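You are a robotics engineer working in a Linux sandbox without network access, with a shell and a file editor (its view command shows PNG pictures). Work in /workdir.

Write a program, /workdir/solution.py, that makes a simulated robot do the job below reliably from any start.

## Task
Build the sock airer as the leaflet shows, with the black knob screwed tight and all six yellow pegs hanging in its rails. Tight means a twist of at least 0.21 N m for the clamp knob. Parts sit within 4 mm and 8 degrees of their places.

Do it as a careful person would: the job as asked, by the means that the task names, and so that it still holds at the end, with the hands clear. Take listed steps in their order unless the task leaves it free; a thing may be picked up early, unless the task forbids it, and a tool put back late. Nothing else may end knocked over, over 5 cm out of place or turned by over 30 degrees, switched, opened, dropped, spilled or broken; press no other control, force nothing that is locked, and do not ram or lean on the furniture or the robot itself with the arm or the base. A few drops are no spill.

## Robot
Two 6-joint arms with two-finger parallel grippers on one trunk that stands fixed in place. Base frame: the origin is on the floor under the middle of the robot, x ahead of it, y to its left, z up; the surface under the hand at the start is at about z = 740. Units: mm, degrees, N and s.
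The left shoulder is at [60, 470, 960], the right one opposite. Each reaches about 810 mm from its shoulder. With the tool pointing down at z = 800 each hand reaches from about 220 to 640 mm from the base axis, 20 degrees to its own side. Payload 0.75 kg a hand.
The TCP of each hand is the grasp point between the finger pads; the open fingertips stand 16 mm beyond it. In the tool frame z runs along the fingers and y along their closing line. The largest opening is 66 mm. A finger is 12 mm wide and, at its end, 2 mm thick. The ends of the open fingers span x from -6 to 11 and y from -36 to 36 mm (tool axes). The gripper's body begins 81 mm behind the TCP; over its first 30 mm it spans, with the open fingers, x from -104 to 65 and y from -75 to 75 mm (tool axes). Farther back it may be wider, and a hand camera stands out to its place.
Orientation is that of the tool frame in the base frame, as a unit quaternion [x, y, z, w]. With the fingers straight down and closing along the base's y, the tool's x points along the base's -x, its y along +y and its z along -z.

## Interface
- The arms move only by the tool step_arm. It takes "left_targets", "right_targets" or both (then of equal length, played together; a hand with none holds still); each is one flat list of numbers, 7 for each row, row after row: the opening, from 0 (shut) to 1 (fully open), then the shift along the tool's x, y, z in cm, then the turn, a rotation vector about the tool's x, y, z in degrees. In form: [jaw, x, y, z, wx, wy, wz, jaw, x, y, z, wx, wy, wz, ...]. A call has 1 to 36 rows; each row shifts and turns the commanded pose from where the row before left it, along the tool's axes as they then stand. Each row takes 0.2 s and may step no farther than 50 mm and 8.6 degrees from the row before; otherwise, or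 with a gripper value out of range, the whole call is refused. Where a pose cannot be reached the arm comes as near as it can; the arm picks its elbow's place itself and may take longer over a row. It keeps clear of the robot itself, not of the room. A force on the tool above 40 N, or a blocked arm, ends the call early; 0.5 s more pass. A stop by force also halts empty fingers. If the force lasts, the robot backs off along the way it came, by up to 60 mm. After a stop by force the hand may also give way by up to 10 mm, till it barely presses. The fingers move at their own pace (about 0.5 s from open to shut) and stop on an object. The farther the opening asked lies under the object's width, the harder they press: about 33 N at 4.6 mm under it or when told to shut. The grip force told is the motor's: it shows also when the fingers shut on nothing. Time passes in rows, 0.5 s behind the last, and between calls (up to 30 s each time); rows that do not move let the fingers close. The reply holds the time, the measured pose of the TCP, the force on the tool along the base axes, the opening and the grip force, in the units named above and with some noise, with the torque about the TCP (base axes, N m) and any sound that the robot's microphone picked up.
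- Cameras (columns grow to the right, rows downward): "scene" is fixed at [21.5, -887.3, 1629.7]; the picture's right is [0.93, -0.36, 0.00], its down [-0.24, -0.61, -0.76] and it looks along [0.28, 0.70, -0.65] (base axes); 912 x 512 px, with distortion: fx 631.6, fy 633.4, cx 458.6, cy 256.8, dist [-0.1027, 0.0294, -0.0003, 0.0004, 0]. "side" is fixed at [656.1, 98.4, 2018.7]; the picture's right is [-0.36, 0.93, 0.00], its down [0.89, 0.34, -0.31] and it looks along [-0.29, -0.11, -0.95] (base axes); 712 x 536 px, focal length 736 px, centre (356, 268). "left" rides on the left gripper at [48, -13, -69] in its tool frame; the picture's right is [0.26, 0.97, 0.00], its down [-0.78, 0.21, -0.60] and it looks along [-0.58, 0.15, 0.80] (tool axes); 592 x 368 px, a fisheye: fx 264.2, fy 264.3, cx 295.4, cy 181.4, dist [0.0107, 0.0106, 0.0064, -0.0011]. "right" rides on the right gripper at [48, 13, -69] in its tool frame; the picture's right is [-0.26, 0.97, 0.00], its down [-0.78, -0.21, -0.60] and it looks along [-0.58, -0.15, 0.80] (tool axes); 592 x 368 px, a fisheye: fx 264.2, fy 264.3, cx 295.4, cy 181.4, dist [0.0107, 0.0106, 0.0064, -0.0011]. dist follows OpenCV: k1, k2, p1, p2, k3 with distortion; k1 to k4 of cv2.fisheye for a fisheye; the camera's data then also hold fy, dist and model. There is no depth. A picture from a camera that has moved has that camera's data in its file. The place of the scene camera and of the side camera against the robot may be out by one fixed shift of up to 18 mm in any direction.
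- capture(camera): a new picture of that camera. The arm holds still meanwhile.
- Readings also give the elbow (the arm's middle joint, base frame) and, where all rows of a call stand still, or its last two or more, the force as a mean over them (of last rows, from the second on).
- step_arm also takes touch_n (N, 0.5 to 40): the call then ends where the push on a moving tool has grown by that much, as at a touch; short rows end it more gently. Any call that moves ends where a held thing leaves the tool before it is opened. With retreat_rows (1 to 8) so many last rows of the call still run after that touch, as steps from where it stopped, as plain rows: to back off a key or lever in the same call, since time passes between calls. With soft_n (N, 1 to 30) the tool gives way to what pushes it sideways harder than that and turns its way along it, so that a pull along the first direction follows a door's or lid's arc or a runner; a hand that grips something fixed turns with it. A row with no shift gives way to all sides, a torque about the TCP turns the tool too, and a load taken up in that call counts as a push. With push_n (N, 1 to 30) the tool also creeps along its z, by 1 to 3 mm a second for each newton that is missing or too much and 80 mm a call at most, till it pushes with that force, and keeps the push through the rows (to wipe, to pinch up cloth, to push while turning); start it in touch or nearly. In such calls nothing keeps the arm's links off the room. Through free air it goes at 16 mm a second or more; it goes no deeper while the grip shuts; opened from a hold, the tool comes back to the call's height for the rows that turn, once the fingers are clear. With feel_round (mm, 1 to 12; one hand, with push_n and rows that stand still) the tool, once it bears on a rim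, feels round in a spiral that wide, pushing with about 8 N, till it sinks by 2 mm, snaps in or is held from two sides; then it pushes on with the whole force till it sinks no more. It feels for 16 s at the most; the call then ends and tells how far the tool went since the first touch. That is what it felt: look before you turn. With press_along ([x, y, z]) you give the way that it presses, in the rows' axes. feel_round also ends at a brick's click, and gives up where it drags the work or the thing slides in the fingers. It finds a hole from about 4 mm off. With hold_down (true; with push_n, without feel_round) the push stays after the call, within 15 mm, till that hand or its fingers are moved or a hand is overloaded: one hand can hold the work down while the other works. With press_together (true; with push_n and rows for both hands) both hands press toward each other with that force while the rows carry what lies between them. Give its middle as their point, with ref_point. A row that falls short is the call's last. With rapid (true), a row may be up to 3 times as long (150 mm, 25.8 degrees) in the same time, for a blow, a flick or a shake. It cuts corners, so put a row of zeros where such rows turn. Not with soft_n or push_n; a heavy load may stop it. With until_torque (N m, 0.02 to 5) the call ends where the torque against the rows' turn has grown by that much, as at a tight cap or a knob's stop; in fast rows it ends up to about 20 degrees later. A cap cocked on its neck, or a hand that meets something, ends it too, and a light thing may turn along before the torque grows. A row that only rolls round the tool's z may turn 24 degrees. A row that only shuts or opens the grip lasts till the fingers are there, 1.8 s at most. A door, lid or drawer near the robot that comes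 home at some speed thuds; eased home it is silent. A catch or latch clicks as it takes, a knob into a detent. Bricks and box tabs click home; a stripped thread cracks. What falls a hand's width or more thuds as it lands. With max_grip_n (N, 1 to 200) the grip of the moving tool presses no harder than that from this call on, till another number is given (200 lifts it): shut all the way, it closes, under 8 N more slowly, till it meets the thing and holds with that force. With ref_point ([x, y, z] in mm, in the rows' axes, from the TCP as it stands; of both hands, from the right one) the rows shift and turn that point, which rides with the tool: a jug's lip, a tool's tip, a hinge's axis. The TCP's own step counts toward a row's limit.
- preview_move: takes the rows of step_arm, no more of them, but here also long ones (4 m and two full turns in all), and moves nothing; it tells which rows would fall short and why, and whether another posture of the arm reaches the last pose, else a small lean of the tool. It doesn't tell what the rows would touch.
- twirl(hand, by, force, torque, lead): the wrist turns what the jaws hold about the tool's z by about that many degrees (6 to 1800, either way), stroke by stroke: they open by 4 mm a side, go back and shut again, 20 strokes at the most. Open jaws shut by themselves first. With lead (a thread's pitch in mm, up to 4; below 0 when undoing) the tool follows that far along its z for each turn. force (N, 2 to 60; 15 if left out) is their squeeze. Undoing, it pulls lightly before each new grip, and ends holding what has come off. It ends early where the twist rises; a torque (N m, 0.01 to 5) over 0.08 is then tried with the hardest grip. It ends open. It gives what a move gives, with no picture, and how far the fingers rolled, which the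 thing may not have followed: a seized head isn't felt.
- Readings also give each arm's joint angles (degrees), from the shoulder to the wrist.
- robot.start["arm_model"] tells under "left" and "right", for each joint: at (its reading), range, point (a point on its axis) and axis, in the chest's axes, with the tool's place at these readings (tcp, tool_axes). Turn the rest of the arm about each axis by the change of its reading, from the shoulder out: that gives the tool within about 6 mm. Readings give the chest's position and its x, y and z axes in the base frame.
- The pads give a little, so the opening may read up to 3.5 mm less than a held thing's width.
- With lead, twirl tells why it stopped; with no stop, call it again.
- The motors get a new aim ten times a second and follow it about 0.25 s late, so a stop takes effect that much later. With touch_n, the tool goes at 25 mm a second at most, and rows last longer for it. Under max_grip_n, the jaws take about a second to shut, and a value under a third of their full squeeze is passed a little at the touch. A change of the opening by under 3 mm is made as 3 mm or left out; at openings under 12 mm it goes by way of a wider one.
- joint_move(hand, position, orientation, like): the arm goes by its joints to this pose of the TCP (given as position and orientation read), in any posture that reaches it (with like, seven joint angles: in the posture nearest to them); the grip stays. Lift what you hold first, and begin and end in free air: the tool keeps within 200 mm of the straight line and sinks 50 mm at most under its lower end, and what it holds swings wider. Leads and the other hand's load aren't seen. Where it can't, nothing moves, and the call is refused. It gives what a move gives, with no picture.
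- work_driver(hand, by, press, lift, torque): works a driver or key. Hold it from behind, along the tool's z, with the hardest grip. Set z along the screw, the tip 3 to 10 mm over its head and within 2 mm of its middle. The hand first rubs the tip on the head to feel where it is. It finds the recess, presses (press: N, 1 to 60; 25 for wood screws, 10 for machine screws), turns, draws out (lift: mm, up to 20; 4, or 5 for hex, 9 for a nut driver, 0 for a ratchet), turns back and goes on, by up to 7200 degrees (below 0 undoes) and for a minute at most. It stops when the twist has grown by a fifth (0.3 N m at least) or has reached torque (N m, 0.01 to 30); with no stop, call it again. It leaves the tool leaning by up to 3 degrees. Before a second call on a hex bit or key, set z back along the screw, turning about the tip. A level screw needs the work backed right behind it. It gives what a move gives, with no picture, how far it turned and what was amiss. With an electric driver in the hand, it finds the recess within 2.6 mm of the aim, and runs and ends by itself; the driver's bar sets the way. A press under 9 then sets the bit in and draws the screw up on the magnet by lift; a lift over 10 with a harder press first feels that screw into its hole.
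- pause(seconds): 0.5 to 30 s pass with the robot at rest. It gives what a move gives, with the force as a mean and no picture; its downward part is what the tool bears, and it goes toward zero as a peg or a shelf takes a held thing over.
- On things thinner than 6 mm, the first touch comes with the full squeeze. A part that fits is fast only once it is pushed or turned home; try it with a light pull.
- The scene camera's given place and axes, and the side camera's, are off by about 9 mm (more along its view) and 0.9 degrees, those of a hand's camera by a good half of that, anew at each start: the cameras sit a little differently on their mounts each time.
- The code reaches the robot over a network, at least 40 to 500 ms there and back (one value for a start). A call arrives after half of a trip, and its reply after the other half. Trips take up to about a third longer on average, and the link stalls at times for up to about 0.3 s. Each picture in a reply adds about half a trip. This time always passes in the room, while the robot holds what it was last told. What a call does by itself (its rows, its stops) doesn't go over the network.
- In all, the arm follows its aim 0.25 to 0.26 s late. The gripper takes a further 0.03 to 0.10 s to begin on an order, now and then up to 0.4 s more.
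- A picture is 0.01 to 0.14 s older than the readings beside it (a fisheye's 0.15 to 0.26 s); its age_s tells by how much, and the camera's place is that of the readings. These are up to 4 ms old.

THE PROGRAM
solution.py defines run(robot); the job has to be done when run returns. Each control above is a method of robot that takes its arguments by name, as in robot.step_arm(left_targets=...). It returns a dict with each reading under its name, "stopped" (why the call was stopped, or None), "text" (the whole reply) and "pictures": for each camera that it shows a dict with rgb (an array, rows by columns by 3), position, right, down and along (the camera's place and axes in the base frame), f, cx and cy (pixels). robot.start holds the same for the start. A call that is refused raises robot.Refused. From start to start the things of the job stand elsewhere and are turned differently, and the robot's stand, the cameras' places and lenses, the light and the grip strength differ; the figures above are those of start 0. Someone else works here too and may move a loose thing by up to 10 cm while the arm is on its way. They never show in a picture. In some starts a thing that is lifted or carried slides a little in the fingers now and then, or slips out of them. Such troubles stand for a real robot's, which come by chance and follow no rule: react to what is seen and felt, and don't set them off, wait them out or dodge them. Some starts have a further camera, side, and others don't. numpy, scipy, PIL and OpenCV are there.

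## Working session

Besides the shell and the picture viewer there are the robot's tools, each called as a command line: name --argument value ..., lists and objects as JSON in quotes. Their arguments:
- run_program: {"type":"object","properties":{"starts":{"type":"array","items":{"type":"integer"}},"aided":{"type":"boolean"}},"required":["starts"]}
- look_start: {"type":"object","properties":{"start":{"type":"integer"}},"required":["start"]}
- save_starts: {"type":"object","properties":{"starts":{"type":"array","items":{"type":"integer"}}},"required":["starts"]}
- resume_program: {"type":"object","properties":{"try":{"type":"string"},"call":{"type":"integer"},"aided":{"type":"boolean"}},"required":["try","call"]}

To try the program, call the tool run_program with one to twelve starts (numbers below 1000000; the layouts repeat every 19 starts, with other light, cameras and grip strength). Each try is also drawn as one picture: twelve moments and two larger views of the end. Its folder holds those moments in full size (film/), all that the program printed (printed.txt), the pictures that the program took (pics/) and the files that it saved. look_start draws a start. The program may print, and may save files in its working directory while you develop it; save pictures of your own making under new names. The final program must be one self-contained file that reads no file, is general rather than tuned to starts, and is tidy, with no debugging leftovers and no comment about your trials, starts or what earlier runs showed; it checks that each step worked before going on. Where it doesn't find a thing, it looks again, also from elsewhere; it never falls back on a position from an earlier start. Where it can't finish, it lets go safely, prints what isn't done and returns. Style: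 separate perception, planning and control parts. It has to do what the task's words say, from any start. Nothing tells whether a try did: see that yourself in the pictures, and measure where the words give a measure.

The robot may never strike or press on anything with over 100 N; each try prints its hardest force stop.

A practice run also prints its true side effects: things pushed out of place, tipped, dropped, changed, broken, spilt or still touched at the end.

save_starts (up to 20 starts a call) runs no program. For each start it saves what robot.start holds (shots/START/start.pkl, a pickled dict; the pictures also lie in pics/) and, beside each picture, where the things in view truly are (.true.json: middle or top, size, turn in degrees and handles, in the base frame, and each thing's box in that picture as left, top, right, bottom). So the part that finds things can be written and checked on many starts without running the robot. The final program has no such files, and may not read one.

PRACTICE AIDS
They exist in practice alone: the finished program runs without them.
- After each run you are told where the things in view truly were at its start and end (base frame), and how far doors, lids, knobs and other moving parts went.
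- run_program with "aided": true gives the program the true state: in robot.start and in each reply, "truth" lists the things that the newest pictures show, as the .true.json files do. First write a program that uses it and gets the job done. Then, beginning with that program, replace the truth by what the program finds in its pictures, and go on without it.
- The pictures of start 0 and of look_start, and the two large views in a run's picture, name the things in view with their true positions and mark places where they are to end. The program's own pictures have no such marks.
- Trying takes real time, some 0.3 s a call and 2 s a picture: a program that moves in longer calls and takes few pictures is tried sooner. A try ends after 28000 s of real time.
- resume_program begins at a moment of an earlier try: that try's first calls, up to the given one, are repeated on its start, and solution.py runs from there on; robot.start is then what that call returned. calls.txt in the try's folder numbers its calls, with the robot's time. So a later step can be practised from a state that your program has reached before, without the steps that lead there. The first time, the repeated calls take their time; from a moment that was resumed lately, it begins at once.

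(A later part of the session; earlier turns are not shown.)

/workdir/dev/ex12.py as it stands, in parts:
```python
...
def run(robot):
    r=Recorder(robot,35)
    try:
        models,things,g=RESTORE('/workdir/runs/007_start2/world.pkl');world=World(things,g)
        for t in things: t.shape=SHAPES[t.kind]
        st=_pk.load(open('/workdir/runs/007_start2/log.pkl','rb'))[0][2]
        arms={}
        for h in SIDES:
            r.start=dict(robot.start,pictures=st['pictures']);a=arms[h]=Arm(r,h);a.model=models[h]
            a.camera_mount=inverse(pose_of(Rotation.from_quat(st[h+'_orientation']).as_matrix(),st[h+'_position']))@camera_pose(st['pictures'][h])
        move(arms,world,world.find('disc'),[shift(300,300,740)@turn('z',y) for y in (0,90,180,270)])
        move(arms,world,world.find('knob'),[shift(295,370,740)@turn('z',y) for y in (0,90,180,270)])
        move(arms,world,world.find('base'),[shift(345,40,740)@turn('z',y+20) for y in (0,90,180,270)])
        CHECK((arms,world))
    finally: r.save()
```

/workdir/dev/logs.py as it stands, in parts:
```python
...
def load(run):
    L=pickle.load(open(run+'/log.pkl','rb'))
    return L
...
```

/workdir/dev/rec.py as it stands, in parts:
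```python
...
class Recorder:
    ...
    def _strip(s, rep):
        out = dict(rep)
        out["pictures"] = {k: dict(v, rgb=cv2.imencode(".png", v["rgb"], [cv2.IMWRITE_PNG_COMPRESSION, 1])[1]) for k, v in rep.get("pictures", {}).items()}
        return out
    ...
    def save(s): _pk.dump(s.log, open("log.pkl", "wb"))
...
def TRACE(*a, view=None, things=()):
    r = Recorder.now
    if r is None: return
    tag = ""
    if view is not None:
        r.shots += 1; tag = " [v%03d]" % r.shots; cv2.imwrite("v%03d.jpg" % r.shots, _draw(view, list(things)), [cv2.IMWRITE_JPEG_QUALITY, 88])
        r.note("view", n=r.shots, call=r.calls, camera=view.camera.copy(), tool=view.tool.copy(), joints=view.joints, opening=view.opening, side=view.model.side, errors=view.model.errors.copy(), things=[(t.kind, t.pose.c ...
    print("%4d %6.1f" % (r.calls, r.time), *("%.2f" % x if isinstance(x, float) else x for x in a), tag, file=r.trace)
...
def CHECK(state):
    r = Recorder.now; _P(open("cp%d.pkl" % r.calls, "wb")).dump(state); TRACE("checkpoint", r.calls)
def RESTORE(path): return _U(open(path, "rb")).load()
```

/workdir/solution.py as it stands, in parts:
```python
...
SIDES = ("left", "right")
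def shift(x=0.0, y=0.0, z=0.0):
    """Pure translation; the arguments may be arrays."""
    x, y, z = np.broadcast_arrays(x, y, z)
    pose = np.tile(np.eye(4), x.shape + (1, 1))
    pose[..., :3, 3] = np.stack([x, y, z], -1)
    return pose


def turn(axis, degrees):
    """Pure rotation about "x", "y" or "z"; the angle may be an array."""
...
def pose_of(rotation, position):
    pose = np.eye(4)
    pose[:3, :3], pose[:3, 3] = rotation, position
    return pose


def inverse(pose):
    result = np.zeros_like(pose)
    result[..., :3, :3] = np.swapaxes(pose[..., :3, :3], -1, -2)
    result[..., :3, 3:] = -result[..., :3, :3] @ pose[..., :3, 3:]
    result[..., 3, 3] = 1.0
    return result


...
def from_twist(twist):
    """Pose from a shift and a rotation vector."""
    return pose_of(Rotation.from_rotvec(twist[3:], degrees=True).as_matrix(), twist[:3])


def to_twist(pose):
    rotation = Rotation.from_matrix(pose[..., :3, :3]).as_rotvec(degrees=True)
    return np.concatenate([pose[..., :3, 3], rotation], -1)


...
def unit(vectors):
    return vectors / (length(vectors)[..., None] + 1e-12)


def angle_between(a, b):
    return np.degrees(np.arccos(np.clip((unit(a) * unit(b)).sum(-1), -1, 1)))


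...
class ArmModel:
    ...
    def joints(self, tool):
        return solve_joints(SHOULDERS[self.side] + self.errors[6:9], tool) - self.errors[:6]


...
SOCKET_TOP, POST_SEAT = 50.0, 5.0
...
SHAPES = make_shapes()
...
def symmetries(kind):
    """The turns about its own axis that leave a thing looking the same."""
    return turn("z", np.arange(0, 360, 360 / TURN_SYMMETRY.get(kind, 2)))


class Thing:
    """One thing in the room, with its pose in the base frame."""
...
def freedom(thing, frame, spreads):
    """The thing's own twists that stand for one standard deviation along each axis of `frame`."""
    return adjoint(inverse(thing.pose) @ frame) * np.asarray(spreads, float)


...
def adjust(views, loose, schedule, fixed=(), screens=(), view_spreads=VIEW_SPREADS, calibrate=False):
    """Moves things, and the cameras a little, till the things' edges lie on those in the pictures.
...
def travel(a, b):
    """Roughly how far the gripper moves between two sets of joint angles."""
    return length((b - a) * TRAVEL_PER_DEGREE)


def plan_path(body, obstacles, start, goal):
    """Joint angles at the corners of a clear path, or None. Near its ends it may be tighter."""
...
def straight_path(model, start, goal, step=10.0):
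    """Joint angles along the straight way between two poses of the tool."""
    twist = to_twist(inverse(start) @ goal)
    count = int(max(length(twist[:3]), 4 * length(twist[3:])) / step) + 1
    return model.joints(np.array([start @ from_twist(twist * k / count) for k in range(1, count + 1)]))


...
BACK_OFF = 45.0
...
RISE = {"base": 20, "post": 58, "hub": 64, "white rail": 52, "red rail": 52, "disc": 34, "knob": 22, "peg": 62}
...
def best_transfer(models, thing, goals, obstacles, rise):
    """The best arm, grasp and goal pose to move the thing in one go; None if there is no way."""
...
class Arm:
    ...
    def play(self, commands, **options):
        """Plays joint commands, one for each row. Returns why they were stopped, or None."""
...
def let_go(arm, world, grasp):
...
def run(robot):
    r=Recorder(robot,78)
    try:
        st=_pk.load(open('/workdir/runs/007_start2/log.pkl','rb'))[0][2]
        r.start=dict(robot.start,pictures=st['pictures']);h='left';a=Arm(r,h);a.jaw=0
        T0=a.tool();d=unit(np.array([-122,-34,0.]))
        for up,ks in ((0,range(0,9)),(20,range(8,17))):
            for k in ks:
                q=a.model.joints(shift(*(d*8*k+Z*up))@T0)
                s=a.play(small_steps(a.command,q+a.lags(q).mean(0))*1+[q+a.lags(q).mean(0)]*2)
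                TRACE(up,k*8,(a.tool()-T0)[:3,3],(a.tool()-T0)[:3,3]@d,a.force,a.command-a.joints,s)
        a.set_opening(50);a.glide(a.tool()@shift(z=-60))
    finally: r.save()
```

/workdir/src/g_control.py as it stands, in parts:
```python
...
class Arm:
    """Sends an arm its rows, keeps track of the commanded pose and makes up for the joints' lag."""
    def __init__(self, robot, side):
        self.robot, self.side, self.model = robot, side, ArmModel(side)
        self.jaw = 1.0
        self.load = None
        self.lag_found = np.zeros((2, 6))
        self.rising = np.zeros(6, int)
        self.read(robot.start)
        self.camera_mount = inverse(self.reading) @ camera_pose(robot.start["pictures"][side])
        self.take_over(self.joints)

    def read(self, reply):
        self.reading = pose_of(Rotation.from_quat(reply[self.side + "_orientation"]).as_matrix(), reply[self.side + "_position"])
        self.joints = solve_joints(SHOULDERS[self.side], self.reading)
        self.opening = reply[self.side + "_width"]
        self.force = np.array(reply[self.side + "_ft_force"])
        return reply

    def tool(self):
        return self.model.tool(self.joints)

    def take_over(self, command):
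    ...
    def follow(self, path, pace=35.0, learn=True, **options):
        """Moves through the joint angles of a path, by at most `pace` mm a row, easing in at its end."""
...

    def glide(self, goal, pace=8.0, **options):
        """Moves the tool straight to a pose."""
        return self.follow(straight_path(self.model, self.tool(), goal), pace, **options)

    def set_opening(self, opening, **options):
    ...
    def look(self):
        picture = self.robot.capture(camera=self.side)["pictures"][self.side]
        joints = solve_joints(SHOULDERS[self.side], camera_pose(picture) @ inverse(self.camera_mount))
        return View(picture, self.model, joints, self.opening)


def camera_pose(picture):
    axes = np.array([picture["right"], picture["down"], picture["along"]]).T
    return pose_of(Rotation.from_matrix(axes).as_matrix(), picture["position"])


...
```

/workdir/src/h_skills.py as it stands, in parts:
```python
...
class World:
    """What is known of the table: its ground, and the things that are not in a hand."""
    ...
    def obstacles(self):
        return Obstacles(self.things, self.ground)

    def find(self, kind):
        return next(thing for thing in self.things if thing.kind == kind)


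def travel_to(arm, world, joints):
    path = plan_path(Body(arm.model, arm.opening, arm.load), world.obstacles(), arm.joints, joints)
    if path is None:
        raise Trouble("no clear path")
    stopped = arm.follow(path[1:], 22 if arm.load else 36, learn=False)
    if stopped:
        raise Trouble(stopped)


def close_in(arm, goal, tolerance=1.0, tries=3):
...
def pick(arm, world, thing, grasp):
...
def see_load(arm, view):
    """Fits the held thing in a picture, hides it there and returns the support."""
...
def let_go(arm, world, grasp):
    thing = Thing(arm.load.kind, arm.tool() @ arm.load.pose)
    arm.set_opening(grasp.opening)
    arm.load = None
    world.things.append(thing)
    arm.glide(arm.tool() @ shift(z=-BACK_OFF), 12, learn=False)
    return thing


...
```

```bash
cd /workdir && python - <<'EOF'
p='/workdir/src/g_control.py';s=open(p).read()
s=s.replace('''        self.load = None
''','''        self.load = None
        self.drift = np.eye(4)
''')
s=s.replace('''        return self.model.tool(self.joints)
''','''        """Where the tool is, with the drift from the model that the last picture showed."""
        return self.drift @ self.model.tool(self.joints)
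''')
s=s.replace('''    def glide(self, goal, pace=8.0, **options):
        """Moves the tool straight to a pose."""
        return self.follow(straight_path(self.model, self.tool(), goal), pace, **options)
''','''    def glide(self, *goals, pace=8.0, **options):
        """Moves the tool along straight lines through the poses."""
        poses = inverse(self.drift) @ np.array([self.tool(), *goals])
        return self.follow(np.concatenate([straight_path(self.model, a, b) for a, b in zip(poses, poses[1:])]), pace, **options)
''')
open(p,'w').write(s)
p='/workdir/src/h_skills.py';s=open(p).read()
s=s.replace("arm.glide(arm.tool() @ shift(z=-BACK_OFF), 12, learn=False)","arm.glide(arm.tool() @ shift(z=-BACK_OFF), pace=12, learn=False)")
s=s.replace('''    path = plan_path(Body''','''    arm.drift = np.eye(4)
    path = plan_path(Body''')
s+='''

CLOSE_SPREADS = np.array([1.5, 1.5, 1.2, 0.25, 0.25, 0.25])


def observe(arm, world, slacks, schedule=(4, 3, 2, 1.5, 1, 1)):
    """Takes a picture, and fits to it the held thing, the camera and the things given with their slack."""
    view = arm.look()
    if arm.load:
        see_load(arm, view)
    before = {thing: thing.pose for thing in slacks}
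    support = adjust([view], {thing: freedom(thing, thing.pose, slack) for thing, slack in slacks.items()}, schedule,
                     screens=world.things, view_spreads=CLOSE_SPREADS)
    arm.drift = view.tool @ inverse(arm.model.tool(view.joints))
    TRACE("observe", to_twist(inverse(arm.model.tool(view.joints)) @ view.tool), *[f"| {t.kind} {support[t]:.2f} {to_twist(inverse(before[t]) @ t.pose)}" for t in slacks],
          view=view, things=list(slacks) + ([Thing(arm.load.kind, view.tool @ arm.load.pose)] if arm.load else []))
    return support
'''
open(p,'w').write(s)
EOF
cat > dev/exB.py <<'EOF'
PARK=np.array([5,-25,110,0,90,0.]);MIRROR={'left':np.ones(6),'right':np.array([-1,1,1,-1,1,-1.])}
def fetch(arms,world,thing,goals,rise):
    t=best_transfer({h:a.model for h,a in arms.items()},thing,goals,world.obstacles(),rise)
    TRACE('transfer',thing.kind,t.cost,t.side,angle_between((thing.pose@t.grasp.pose)[:3,2],-Z),t.grasp.pose[:3,3])
    for h,a in arms.items():
        if h!=t.side and travel(a.joints,PARK*MIRROR[h])>60: travel_to(a,world,PARK*MIRROR[h])
    pick(arms[t.side],world,thing,t.grasp);return arms[t.side],t
def part(a): return a.tool()@a.load.pose
def tools(a,*poses): return [p@inverse(a.load.pose) for p in poses]
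def off(a,ref): return to_twist(inverse(ref)@part(a))
EOF
cat > dev/ex14.py <<'EOF'
def run(robot):
    r=Recorder(robot,100)
    try:
        models,things,g=RESTORE('/workdir/runs/007_start2/world.pkl');world=World(things,g)
        for t in things: t.shape=SHAPES[t.kind]
        st=_pk.load(open('/workdir/runs/007_start2/log.pkl','rb'))[0][2]
        arms={}
        for h in SIDES:
            r.start=dict(robot.start,pictures=st['pictures']);a=arms[h]=Arm(r,h);a.model=models[h]
            a.camera_mount=inverse(pose_of(Rotation.from_quat(st[h+'_orientation']).as_matrix(),st[h+'_position']))@camera_pose(st['pictures'][h])
        base=world.find('base');base.pose[:2,3]=356,47;world.find('disc').pose[:2,3]=298,302;world.find('knob').pose[:2,3]=293,372
        observe(arms['left'],world,{base:[5,5,.3,.1,.1,3]},(6,4,3,2,1.5,1,1))
        post=world.find('post')
        a,t=fetch(arms,world,post,base.pose@shift(z=POST_SEAT)@symmetries('post'),RISE['post'])
        rel=inverse(base.pose)@t.goal;mouth=lambda:base.pose@rel@shift(z=45)
        travel_to(a,world,a.model.joints(tools(a,mouth()@shift(z=25))[0]))
        CHECK((arms,world,t))
        for k in range(5):
            a.glide(*tools(a,mouth()@shift(z=18)),learn=False)
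            close_in(a,*tools(a,mouth()@shift(z=8)),9)
            observe(a,world,{base:[.3,.3,.3,.1,.1,1]})
            TRACE('before',off(a,mouth()))
            a.glide(*tools(a,mouth()@shift(z=3)),pace=3);TRACE('near',off(a,mouth()))
            a.glide(*tools(a,mouth()@shift(z=-5)),pace=3,learn=False);TRACE('after',off(a,mouth()),a.force)
            observe(a,world,{base:[.3,.3,.3,.1,.1,1]});TRACE('seen',off(a,mouth()))
    finally: r.save()
EOF
tail -1 runs/013_start2/calls.txt; cat src/*.py dev/rec.py dev/exB.py dev/ex14.py > solution.py
```

```text
99 170.0 s step_arm
```

```bash
cd /workdir && sed -i 's/Recorder(robot,100)/Recorder(robot,99)/' dev/ex14.py; cat src/*.py dev/rec.py dev/exB.py dev/ex14.py > solution.py
```

```text
(no output)
```

resume_program --try "013_start2" --call 99

```text
start 2: the program ran to its end; ended at 230 s after 43 calls; force stops 0; side effects: pa post is still touched; picture: runs/014_start2/film.png
truly, at the start (base frame, mm): airer base middle [467.0, 68.0, 765.0], turned 174.0 degrees; airer post middle [465.0, -212.0, 847.0], turned -110.0 degrees; square hub middle [454.0, -61.0, 746.0], turned 78.0 degrees; white rail middle [453.0, 297.0, 749.0], turned 35.0 degrees; red rail middle [440.0, 180.0, 749.0], turned 1.0 degrees; sock peg middle [525.0, -128.0, 773.0], turned 135.0 degrees; sock peg middle [284.0, -161.0, 773.0], turned -93.0 degrees; sock peg middle [379.0, -248.0, 773.0], turned -54.0 degrees; sock peg middle [287.0, -102.0, 773.0], turned 61.0 degrees; sock peg middle [495.0, -342.0, 773.0], turned 6.0 degrees; sock peg middle [552.0, -44.0, 773.0], turned 7.0 degrees; round clamp disc middle [329.0, 118.0, 745.0], turned 78.0 degrees; clamp knob middle [343.0, 0.0, 751.0], turned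 -156.0 degrees; peg block middle [355.0, -145.0, 758.0], turned -90.0 degrees; roller cover middle [410.0, -365.0, 793.0], turned 90.0 degrees; post block middle [465.0, -212.0, 760.0], turned -110.0 degrees
truly, at the end (base frame, mm): airer base middle [354.0, 43.0, 765.0], turned 174.0 degrees; airer post middle [355.0, 44.0, 891.0], turned -6.0 degrees; square hub middle [454.0, -61.0, 746.0], turned 78.0 degrees; white rail middle [453.0, 297.0, 749.0], turned 35.0 degrees; red rail middle [440.0, 180.0, 749.0], turned 1.0 degrees; sock peg middle [525.0, -128.0, 773.0], turned 135.0 degrees; sock peg middle [284.0, -161.0, 773.0], turned -93.0 degrees; sock peg middle [379.0, -248.0, 773.0], turned -54.0 degrees; sock peg middle [287.0, -102.0, 773.0], turned 61.0 degrees; sock peg middle [495.0, -342.0, 773.0], turned 6.0 degrees; sock peg middle [552.0, -44.0, 773.0], turned 7.0 degrees; round clamp disc middle [298.0, 297.0, 745.0], turned -27.0 degrees; clamp knob middle [293.0, 367.0, 751.0], turned 13.0 degrees; peg block middle [355.0, -145.0, 758.0], turned -90.0 degrees; post block middle [465.0, -213.0, 760.0], turned -110.0 degrees; leaflet middle [691.0, 173.0, 873.0], turned -90.0 degrees
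```

```bash
cd /workdir && cat runs/014_start2/trace.txt
```

```text
 102  171.6 observe [ 0.06 -0.15  0.23  0.1  -0.03 -0.01] | base 0.77 [ 0.4  -0.24  0.01  0.01 -0.02 -0.04]  [v001]
 102  171.6 transfer post 3.25 right 15.00 [ -0.    -0.82 146.61] 
 105  184.4 close_in [-0.26  0.71 -1.2 ] 0.17 
 106  184.4 pick look post 0.63 [ 0.61 -1.75 -0.26  0.05  0.12 -0.6 ]  [v002]
 107  186.8 close_in [-2.03 -1.27 -3.14] 0.68 
 108  187.6 close_in [-0.24 -0.27 -1.43] 0.12 
 109  188.5 close_in [0.47 1.69 1.6 ] 0.25 
 110  189.7 gripped 17.20 [ 0.25 -1.75  1.59  0.23  0.1   0.02] [-0.3  1.9  6.5] 
 111  192.2 lifted None 17.20 [ 0.5 -0.8 -6.4] 
 112  197.5 checkpoint 112 
 114  200.4 close_in [-0.48 -0.6  -1.07] 0.31 
 115  200.4 load 0.64 [-0.13 -0.24 -1.19 -0.05  0.51 -0.9 ]  [v003]
 115  200.4 observe [-0.29 -0.08 -0.86 -0.03 -0.01  0.01] | base 0.69 [ 0.01  0.   -0.04 -0.01  0.   -0.04]  [v004]
 115  200.4 before [-0.53  2.32  9.07  0.64  0.24  1.18] 
 116  202.3 near [0.18 0.09 2.06 0.07 0.02 0.21] 
 117  203.8 after [ 0.19 -0.43 -4.74 -0.18 -0.12 -0.19] [ 0.4 -0.1  1.2] 
 118  203.8 load 0.63 [-0.11 -0.03 -0.21 -0.14 -0.63 -0.73]  [v005]
 118  203.8 observe [-0.73 -0.17 -0.32 -0.   -0.09 -0.01] | base 0.78 [-0.02  0.01 -0.01 -0.    0.   -0.23]  [v006]
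 118  203.8 seen [-0.23 -2.73 -4.88 -0.88 -0.01  0.79] 
 120  207.8 close_in [-1.6   0.71 -0.6 ] 0.22 
 121  207.8 load 0.65 [-0.04 -0.02  0.24 -0.1   0.19  0.12]  [v007]
 121  207.8 observe [-1.63 -1.   -1.82  0.1  -0.17 -0.01] | base 0.71 [-0.03  0.04 -0.08 -0.    0.   -0.04]  [v008]
 121  207.8 before [ 0.53 -0.91  8.93  0.13  0.07 -0.28] 
 122  209.8 near [ 1.02  0.21  3.43 -0.03 -0.12 -0.43] 
 123  211.2 after [-0.63 -5.02  1.97 -1.01  0.09 -0.05] [ 4.9  9.  11.3] 
 124  211.2 load 0.59 [-0.01  0.03 -0.45 -0.47  2.13  0.29]  [v009]
 124  211.2 observe [-0.47 -0.06 -0.05 -0.03 -0.06  0.01] | base 0.77 [-0.02  0.   -0.   -0.01  0.   -0.03]  [v010]
 124  211.2 seen [ 2.09  0.97  0.4   1.19 -0.63 -0.15] 
 126  214.4 close_in [ 0.29 -0.1   0.97] 0.37 
 127  214.4 load 0.64 [-0.02 -0.01  0.16 -0.16  0.59  0.1 ]  [v011]
 127  214.4 observe [-0.64 -0.29 -0.43  0.03 -0.08 -0.  ] | base 0.76 [-0.02  0.01 -0.02 -0.    0.   -0.02]  [v012]
 127  214.4 before [ 0.37  1.42  9.27  0.62 -0.37  0.24] 
 128  216.6 near [ 0.59 -0.78  3.77  0.05 -0.34 -0.02] 
 129  218.3 after [-0.44 -1.2  -0.84 -0.45  0.18  0.13] [10.4 14.8  2.5] 
 130  218.3 load 0.64 [ 0.02  0.02 -0.09 -0.01 -0.09  0.09]  [v013]
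 130  218.3 observe [-0.34 -0.19  0.01 -0.04 -0.04  0.01] | base 0.78 [-0.02  0.01  0.   -0.01 -0.   -0.12]  [v014]
 130  218.3 seen [-0.06 -1.13 -1.25 -0.51  0.06  0.17] 
 132  221.7 close_in [ 0.75 -0.45 -0.06] 0.30 
 133  221.7 load 0.65 [-0.01 -0.02  0.09 -0.07  0.35  0.11]  [v015]
 133  221.7 observe [-0.95 -0.25 -0.74  0.   -0.11  0.  ] | base 0.75 [-0.02  0.01 -0.03 -0.    0.   -0.05]  [v016]
 133  221.7 before [-1.49  0.78  8.79  0.34  0.23  0.03] 
 134  223.3 near [-2.13 -0.2   3.39 -0.23  0.29 -0.08] 
 135  224.5 after [ 0.3  -2.88  0.2  -0.56  0.3  -0.  ] [ 0.4 -1.7  7.1] 
 136  224.5 load 0.65 [ 0.04  0.02 -0.11 -0.01  0.24  0.22]  [v017]
 136  224.5 observe [-0.41 -0.05 -0.16 -0.05 -0.04  0.01] | base 0.80 [-0.01  0.   -0.01 -0.01 -0.   -0.09]  [v018]
 136  224.5 seen [ 0.85 -1.72 -0.42 -0.26  0.14 -0.12] 
 138  227.9 close_in [ 0.14  0.3  -0.02] 0.08 
 139  227.9 load 0.68 [-0.13 -0.04 -0.03  0.   -0.29 -0.27]  [v019]
 139  227.9 observe [-0.94 -0.19 -1.11  0.01 -0.14  0.  ] | base 0.74 [-0.01  0.01 -0.05 -0.    0.01  0.01]  [v020]
 139  227.9 before [-0.68 -1.35  9.17 -0.31  0.16  0.24] 
 140  229.1 near [-2.18  0.82  3.16  0.01  0.3   0.04] 
 141  230.3 after [-2.66 -6.05  1.52 -1.22  0.53  0.  ] [0.4 0.8 6.3] 
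 142  230.3 load 0.63 [-0.11  0.11 -0.41 -0.07  3.09  0.36]  [v021]
 142  230.3 observe [-0.33 -0.18 -0.22  0.03 -0.06 -0.01] | base 0.82 [-0.01  0.01 -0.01  0.    0.   -0.01]  [v022]
 142  230.3 seen [-2.    1.77  0.95  1.94  0.3  -0.36] 
```

```bash
cd /workdir && cat > dev/ex15.py <<'EOF'
def corner(a,mouth,cx,cy,tilt,m,dip=3.5):
    c=np.array([cx,cy,0.]);lean=from_twist(np.r_[0,0,0,unit(np.cross(Z,c))*tilt]);low=np.tan(np.radians(tilt))*1.41*9
    P=lambda s,z,l=lean:tools(a,mouth()@shift(*(c*s+Z*z))@l)[0]
    return P,low
def run(robot):
    r=Recorder(robot,112)
    try:
        arms,world,t=RESTORE('/workdir/runs/014_start2/cp112.pkl');a=arms[t.side];base=world.find('base')
        rel=inverse(base.pose)@t.goal;mouth=lambda:base.pose@rel@shift(z=45)
        for k,d in enumerate([(1.5,0),(0,1.5),(-1.5,-1.5),(0,-2)]):
            a.glide(*tools(a,mouth()@shift(z=18)),learn=False)
            close_in(a,*tools(a,mouth()@shift(z=8)),9)
            observe(a,world,{base:[.3,.3,.3,.1,.1,1]})
            a.glide(*tools(a,mouth()@shift(*d,2)),pace=3,learn=False);TRACE('near',off(a,mouth()))
            a.play([a.command]*3,push_n=4,feel_round=4,press_along=(-a.tool()[2,:3]).tolist());TRACE('after',off(a,mouth()),a.force)
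            observe(a,world,{base:[.3,.3,.3,.1,.1,1]});TRACE('seen',off(a,mouth()))
            a.glide(shift(z=mouth()[2,3]+10-part(a)[2,3])@a.tool(),learn=False)
        for k,c in enumerate([(1,1),(1,-1),(-1,-1),(-1,1)]):
            P,low=corner(a,mouth,*c,5,2.5)
            a.glide(P(-2.5,18),learn=False)
            close_in(a,P(-2.5,8),9)
            observe(a,world,{base:[.3,.3,.3,.1,.1,1]})
            a.glide(P(-2.5,-2),pace=3,learn=False);TRACE('touch',c,off(a,mouth()),a.force)
            a.glide(P(2.5,-5),pace=2,learn=False);TRACE('slid',off(a,mouth()),a.force)
            a.glide(P(1,-8,np.eye(4)),pace=3,learn=False);TRACE('upright',off(a,mouth()),a.force)
            observe(a,world,{base:[.3,.3,.3,.1,.1,1]});TRACE('seen',off(a,mouth()))
            a.glide(shift(z=mouth()[2,3]+10-part(a)[2,3])@a.tool(),learn=False)
    finally: r.save()
EOF
cat src/*.py dev/rec.py dev/exB.py dev/ex15.py > solution.py
```

```text
(no output)
```

resume_program --try "014_start2" --call 112

```text
start 2: the program ran to its end; ended at 349 s after 65 calls; force stops 0; side effects: pa post is still touched; picture: runs/015_start2/film.png
truly, at the start (base frame, mm): airer base middle [467.0, 68.0, 765.0], turned 174.0 degrees; airer post middle [465.0, -212.0, 847.0], turned -110.0 degrees; square hub middle [454.0, -61.0, 746.0], turned 78.0 degrees; white rail middle [453.0, 297.0, 749.0], turned 35.0 degrees; red rail middle [440.0, 180.0, 749.0], turned 1.0 degrees; sock peg middle [525.0, -128.0, 773.0], turned 135.0 degrees; sock peg middle [284.0, -161.0, 773.0], turned -93.0 degrees; sock peg middle [379.0, -248.0, 773.0], turned -54.0 degrees; sock peg middle [287.0, -102.0, 773.0], turned 61.0 degrees; sock peg middle [495.0, -342.0, 773.0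], turned 6.0 degrees; sock peg middle [552.0, -44.0, 773.0], turned 7.0 degrees; round clamp disc middle [329.0, 118.0, 745.0], turned 78.0 degrees; clamp knob middle [343.0, 0.0, 751.0], turned -156.0 degrees; peg block middle [355.0, -145.0, 758.0], turned -90.0 degrees; roller cover middle [410.0, -365.0, 793.0], turned 90.0 degrees; post block middle [465.0, -212.0, 760.0], turned -110.0 degrees
truly, at the end (base frame, mm): airer base middle [354.0, 43.0, 765.0], turned 174.0 degrees; airer post middle [353.0, 40.0, 899.0], turned -5.0 degrees; square hub middle [454.0, -61.0, 746.0], turned 78.0 degrees; white rail middle [453.0, 297.0, 749.0], turned 35.0 degrees; red rail middle [440.0, 180.0, 749.0], turned 1.0 degrees; sock peg middle [525.0, -128.0, 773.0], turned 135.0 degrees; sock peg middle [284.0, -161.0, 773.0], turned -93.0 degrees; sock peg middle [379.0, -248.0, 773.0], turned -54.0 degrees; sock peg middle [287.0, -102.0, 773.0], turned 61.0 degrees; sock peg middle [495.0, -342.0, 773.0], turned 6.0 degrees; sock peg middle [552.0, -44.0, 773.0], turned 7.0 degrees; round clamp disc middle [298.0, 297.0, 745.0], turned -27.0 degrees; clamp knob middle [293.0, 367.0, 751.0], turned 13.0 degrees; peg block middle [355.0, -145.0, 758.0], turned -90.0 degrees; post block middle [465.0, -213.0, 760.0], turned -110.0 degrees; leaflet middle [691.0, 173.0, 873.0], turned -90.0 degrees
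```

```bash
cd /workdir && grep -v -e ' observe' -e close_in runs/015_start2/trace.txt | cut -c1-220
```

```text
 115  199.8 load 0.64 [-0.17 -0.26 -1.22  0.01  0.24 -1.03]  [v001]
 116  202.1 near [ 1.11 -0.68  0.34 -0.21  0.19  0.05] 
 117  223.1 says step_arm ['the right tool went since the first touch: [-1.7, -1.4, -1.2]'] 
 118  223.9 after [ -2.95  -6.79 -34.34  -2.09   1.94  -0.83] [4.1 7.8 0.6] 
 119  223.9 load 0.51 [-0.74 -0.15 -1.51 -0.58  1.04 -0.32]  [v003]
 119  223.9 seen [ -1.74  -4.49 -33.7   -1.03   1.4   -0.28] 
 123  230.4 load 0.64 [ 0.34  0.1   0.06 -0.28 -0.03  0.15]  [v005]
 124  232.2 near [-0.15  0.91  1.24 -0.11  0.07  0.27] 
 125  240.6 says step_arm ['the right tool went since the first touch: [1.5, 4.5, -34.0]', 'stopped in row 3 (right hand): it sank and bears again, or is held from two sides; the commanded pose is now the measured one'] 
 126  241.4 after [ -4.89 -10.02 -32.72  -2.48   1.1    0.08] [-2.1 -1.7 -2.2] 
 127  241.4 load 0.45 [-0.76 -0.22 -0.84 -0.6   0.65  0.38]  [v007]
 127  241.4 seen [ -3.14  -8.61 -32.68  -1.81   0.41   0.15] 
 131  247.3 load 0.66 [ 0.74  0.22  0.49 -0.87  1.73  0.22]  [v009]
 132  250.1 near [-0.56 -1.52  1.89  0.09 -0.09  0.25] 
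 133  260.5 says step_arm ['the right tool went since the first touch: [0.0, -0.7, -8.1]', 'stopped in row 3 (right hand): it sank and bears again, or is held from two sides; the commanded pose is now the measured one'] 
 134  261.4 after [ -2.25 -11.9  -32.69  -3.1    0.88   0.82] [-1.5 -0.5 -1.5] 
 135  261.4 load 0.61 [-0.34  0.04 -0.39 -0.35  3.79  0.19]  [v011]
 135  261.4 seen [ -1.    -2.61 -33.1    0.71   0.32   0.62] 
 139  267.0 load 0.62 [-0.04 -0.04  0.18  0.44 -0.25 -0.06]  [v013]
 140  268.6 near [-1.64 -4.32  2.34 -0.69  0.26  0.02] 
 141  272.7 says step_arm ['the right tool went since the first touch: [0.0, -0.8, -24.0]', 'stopped in row 3 (right hand): it sank and bears again, or is held from two sides; the commanded pose is now the measured one']
 142  273.4 after [  0.3   -6.1  -24.17  -0.34  -1.02   0.18] [-4.7 -4.9 -3.3] 
 143  273.4 load 0.63 [-0.25 -0.03  0.64  0.34  3.59  0.16]  [v015]
 143  273.4 seen [  0.29   1.7  -24.49   3.25  -0.82   0.  ] 
 147  282.4 load 0.69 [-0.2  -0.09  0.26  0.3  -1.32 -0.22]  [v017]
 148  284.4 touch (1, 1) [-3.18 -2.54 -0.44 -3.72  3.78 -0.03] [ -7.5 -10.7  -1. ] 
 149  286.8 slid [ 0.58  0.19 -4.81 -3.95  3.82 -0.21] [ 7.6 13.4 -0.4] 
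 150  294.4 upright [ 1.2   1.87 -9.91  0.01 -0.02 -0.23] [ -7.9 -10.6  -2.2] 
 151  294.4 load 0.60 [ 0.34  0.15 -0.37  0.42 -0.62 -0.04]  [v019]
 151  294.4 seen [ 0.54  0.6  -9.67 -0.63  0.33 -0.28] 
 155  300.3 load 0.64 [ 0.18  0.07 -0.59  0.14 -1.8  -0.27]  [v021]
 156  302.7 touch (1, -1) [-3.28  1.81  0.85  3.34  3.63  0.15] [ -7.5 -13.8  -2.2] 
 157  304.5 slid [ 0.08 -1.52 -4.12  3.5   3.67  0.3 ] [-4.4 -9.1  0.2] 
 158  309.3 upright [  0.13  -0.85 -10.98   0.01  -0.21  -0.25] [ 8.3 15.1  0.5] 
 159  309.3 load 0.58 [ 0.15  0.02 -0.01  0.03  0.18  0.11]  [v023]
 159  309.3 seen [  0.32   0.42 -11.19   0.28  -0.25  -0.37] 
 163  316.5 load 0.64 [ 0.14  0.05 -0.05  0.02 -0.91  0.45]  [v025]
 164  317.9 touch (-1, -1) [ 2.72  1.69  0.67  3.17 -3.7  -0.38] [-4.9 -7.8  2.8] 
 165  322.1 slid [-1.15 -1.02 -5.42  3.75 -3.88 -0.09] [-12.5 -16.2  -2.3] 
 167  333.3 upright [-0.61 -0.33 -9.75  0.15 -0.18  0.29] [ 9.5 16.2 -0.2] 
 168  333.3 load 0.65 [ 0.09  0.02 -0.07 -0.14 -0.02  0.62]  [v027]
 168  333.3 seen [ 0.24 -0.04 -9.67  0.14 -0.5  -0.05] 
 172  338.6 load 0.66 [ 0.18  0.03 -0.03  0.21 -0.16  0.02]  [v029]
 173  340.3 touch (-1, 1) [ 2.13 -4.77  0.66 -3.99 -3.65  0.01] [ 6.   7.2 10.5] 
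 174  342.1 slid [-0.95  0.28 -3.99 -4.08 -3.93 -0.19] [ 9.1 15.2  1.1] 
 175  346.9 upright [-0.82  1.02 -8.89 -0.1  -0.08 -0.03] [ -7.7 -12.5  -2. ] 
 176  346.9 load 0.65 [-0.04 -0.01 -0.22 -0.21 -0.84  0.19]  [v031]
 176  346.9 seen [ 0.36 -0.36 -8.75 -0.88 -0.38  0.02] 
```

```bash
cd /workdir && cat > dev/ex16.py <<'EOF'
ENTRY={'post':45,'hub':52,'white rail':40,'red rail':31,'disc':22,'knob':12,'peg':50}
def stack(world,kinds): return [t for t in world.things if t.kind in kinds]
def run(robot):
    r=Recorder(robot,112)
    try:
        arms,world,t=RESTORE('/workdir/runs/014_start2/cp112.pkl');a=arms[t.side];base=world.find('base')
        rel=inverse(base.pose)@t.goal;mouth=lambda:base.pose@rel@shift(z=45)
        c=np.array([1,1,0.]);lean=from_twist(np.r_[0,0,0,unit(np.cross(Z,c))*4])
        P=lambda s,z,l=lean:tools(a,mouth()@shift(*(c*s+Z*z))@l)[0]
        a.glide(P(-2.5,18),learn=False);close_in(a,P(-2.5,8),9)
        observe(a,world,{base:[.3,.3,.3,.1,.1,1]})
        a.glide(P(-2.5,-2),P(2.5,-5),pace=2.5,learn=False);TRACE('slid',off(a,mouth()),a.force)
        a.glide(P(1,-8,np.eye(4)),pace=6,learn=False);TRACE('upright',off(a,mouth()),a.force)
        a.glide(P(0,-48,np.eye(4)),pace=5,learn=False);TRACE('down',off(a,mouth()),a.force)
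        post=let_go(a,world,t.grasp);post.pose=base.pose@rel
        observe(a,world,{base:[.3,.3,.3,.1,.1,1],post:[.3,.3,3,1,1,2]})
        CHECK((arms,world))
        built=[base,post]
        for kind,z in (('hub',150),('white rail',162),('red rail',162),('disc',180)):
            thing=world.find(kind)
            turns=turn('z',[0,90,180,270]) if kind!='disc' else turn('z',np.arange(0,360,45))
            if kind=='red rail': turns=wrel@shift(z=-162)@turn('z',[90,270])
            a,t=fetch(arms,world,thing,post.pose@shift(z=z)@turns,RISE[kind])
            rel=inverse(post.pose)@t.goal;wrel=rel if kind=='white rail' else None;e=ENTRY[kind]
            P=lambda z:tools(a,post.pose@rel@shift(z=z))[0]
            back=shift(*(a.tool()*0+P(0))[:3,0]*[-32,-32,0])
            slack={p:[.3,.3,.3,.1,.1,1] if p is base else [.4,.4,.5,.5,.5,1.5] for p in built}
            travel_to(a,world,a.model.joints(back@P(e+20)));observe(a,world,slack)
            a.glide(P(e+18),learn=False);close_in(a,P(e+8),9);observe(a,world,slack);TRACE('before',off(a,post.pose@rel))
            a.glide(P(e-8),pace=3,learn=False);TRACE('entered',off(a,post.pose@rel),e,a.force)
            a.glide(P(-3),pace=4,learn=False);TRACE('down',off(a,post.pose@rel),a.force)
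            p=let_go(a,world,t.grasp);p.pose=post.pose@rel;built.append(p);slack[p]=[.4,.4,4,1,1,3]
            observe(a,world,slack)
            CHECK((arms,world))
    finally: r.save()
EOF
cat src/*.py dev/rec.py dev/exB.py dev/ex16.py > solution.py
```

```text
(no output)
```

resume_program --try "014_start2" --call 112

```text
start 2: the program crashed; ended at 233 s after 16 calls; force stops 0; side effects: pa hub is still touched; picture: runs/016_start2/film.png
truly, at the start (base frame, mm): airer base middle [467.0, 68.0, 765.0], turned 174.0 degrees; airer post middle [465.0, -212.0, 847.0], turned -110.0 degrees; square hub middle [454.0, -61.0, 746.0], turned 78.0 degrees; white rail middle [453.0, 297.0, 749.0], turned 35.0 degrees; red rail middle [440.0, 180.0, 749.0], turned 1.0 degrees; sock peg middle [525.0, -128.0, 773.0], turned 135.0 degrees; sock peg middle [284.0, -161.0, 773.0], turned -93.0 degrees; sock peg middle [379.0, -248.0, 773.0], turned -54.0 degrees; sock peg middle [287.0, -102.0, 773.0], turned 61.0 degrees; sock peg middle [495.0, -342.0, 773.0], turned 6.0 degrees; sock peg middle [552.0, -44.0, 773.0], turned 7.0 degrees; round clamp disc middle [329.0, 118.0, 745.0], turned 78.0 degrees; clamp knob middle [343.0, 0.0, 751.0], turned -156.0 degrees; peg block middle [355.0, -145.0, 758.0], turned -90.0 degrees; roller cover middle [410.0, -365.0, 793.0], turned 90.0 degrees; post block middle [465.0, -212.0, 760.0], turned -110.0 degrees
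truly, at the end (base frame, mm): airer base middle [354.0, 43.0, 765.0], turned 174.0 degrees; airer post middle [354.0, 54.0, 883.0], turned -6.0 degrees; square hub middle [456.0, -58.0, 778.0], turned 78.0 degrees; white rail middle [453.0, 297.0, 749.0], turned 35.0 degrees; red rail middle [440.0, 180.0, 749.0], turned 1.0 degrees; sock peg middle [525.0, -128.0, 773.0], turned 135.0 degrees; sock peg middle [284.0, -161.0, 773.0], turned -93.0 degrees; sock peg middle [379.0, -248.0, 773.0], turned -54.0 degrees; sock peg middle [287.0, -102.0, 773.0], turned 61.0 degrees; sock peg middle [495.0, -342.0, 773.0], turned 6.0 degrees; sock peg middle [552.0, -44.0, 773.0], turned 7.0 degrees; round clamp disc middle [298.0, 297.0, 745.0], turned -27.0 degrees; clamp knob middle [293.0, 367.0, 751.0], turned 13.0 degrees; peg block middle [355.0, -145.0, 758.0], turned -90.0 degrees; post block middle [465.0, -213.0, 760.0], turned -110.0 degrees; roller cover middle [410.0, -365.0, 793.0], turned 90.0 degrees
solution.py:932: RuntimeWarning: invalid value encountered in cast
  return tuple(np.clip(cells, 0, np.array(self.free.shape) - 1).astype(int).T)
Traceback (most recent call last):
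  File "solution.py", line 1458, in run
    travel_to(a,world,a.model.joints(back@P(e+20)));observe(a,world,slack)
    ~~~~~~~~~^^^^^^^^^^^^^^^^^^^^^^^^^^^^^^^^^^^^^^
  File "solution.py", line 1279, in travel_to
    path = plan_path(Body(arm.model, arm.opening, arm.load), world.obstacles(), arm.joints, joints)
  File "solution.py", line 1029, in plan_path
    end_room = body.clearance(obstacles, ends)
  File "solution.py", line 1018, in clearance
    return obstacles.clearance(*self.spheres(joints))
           ~~~~~~~~~~~~~~~~~~~^^^^^^^^^^^^^^^^^^^^^^^
  File "solution.py", line 989, in clearance
    free = np.minimum(self.ground.distance(points), reach)
                      ~~~~~~~~~~~~~~~~~~~~^^^^^^^^
  File "solution.py", line 938, in distance
    return np.minimum(np.minimum(self.free[self.cells(points)], z - TABLE_Z + 1), np.minimum(platform, self.wall - x))
                                 ~~~~~~~~~^^^^^^^^^^^^^^^^^^^^
IndexError: index -9223372036854775808 is out of bounds for axis 0 with size 100
```

```bash
cd /workdir && grep -v -e close_in runs/016_start2/trace.txt | cut -c1-330
```

```text
 115  202.4 load 0.65 [-0.07 -0.24 -1.37 -0.07  0.23 -1.15]  [v001]
 115  202.4 observe [-0.38  0.17 -0.33  0.05 -0.06 -0.03] | base 0.79 [-0.01 -0.01 -0.01  0.01  0.   -0.14]  [v002]
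 116  207.1 slid [ 0.47 -1.36  0.87 -3.73  3.21  0.15] [ 7.  11.1  0. ] 
 117  211.7 upright [ 0.31 -1.31  0.52 -0.77  0.27  0.05] [ -7.9 -11.1   2.3] 
 118  215.1 down [ -3.76 -25.75  -3.3   -5.29   1.59  -0.27] [ 5.8 12.5 27.1] 
 121  218.9 observe [ 0.27 -0.41 -0.08 -0.08 -0.    0.04] | base 0.70 [-0.02 -0.07 -0.   -0.02  0.    0.12] | post 0.23 [ 0.09 -0.03 -0.04  0.21  0.02 -0.88]  [v003]
 121  218.9 checkpoint 121 
 121  218.9 transfer hub 3.38 right 15.00 [-0.   -0.82 20.28] 
 124  226.0 pick look hub 0.78 [ 0.53 -1.31 -0.16 -0.03 -0.01 -0.1 ]  [v004]
 127  231.2 gripped 53.00 [ 0.76 -0.5   0.31 -0.12  0.46  0.22] [-4.5 -6.1  4. ] 
 128  233.3 lifted None 53.00 [ 0.4  0.9 -5.1] 
```

```bash
cd /workdir; ls; wc -l src/*.py dev/*.py
```

```text
all.py
dev
mont.py
pics
runs
shots
solution.py
src
start0
view
   167 src/a_geometry.py
   260 src/b_models.py
   257 src/c_vision.py
   254 src/d_finding.py
   136 src/e_planning.py
    74 src/f_grasps.py
   109 src/g_control.py
   108 src/h_skills.py
    56 dev/bundle0.py
    11 dev/ex10.py
    22 dev/ex12.py
    13 dev/ex13.py
    26 dev/ex14.py
    28 dev/ex15.py
    35 dev/ex16.py
    38 dev/ex2.py
    42 dev/ex3.py
    11 dev/ex4.py
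    32 dev/ex6.py
    38 dev/ex8.py
    43 dev/ex9.py
    17 dev/exA.py
    10 dev/exB.py
    60 dev/exlib.py
    25 dev/fing0.py
    66 dev/fing1.py
    85 dev/fing2.py
    54 dev/fit0.py
    42 dev/kin0.py
    58 dev/lib.py
     6 dev/logs.py
    55 dev/rec.py
     4 dev/show.py
    43 dev/survey_pick.py
    10 dev/t1.py
    14 dev/t10.py
     7 dev/t11.py
    17 dev/t12.py
    18 dev/t13.py
    14 dev/t14.py
    13 dev/t2.py
    14 dev/t3.py
    17 dev/t4.py
    14 dev/t5.py
    12 dev/t6.py
    11 dev/t7.py
    12 dev/t8.py
    10 dev/t9.py
   123 dev/vis0.py
  2591 total
```

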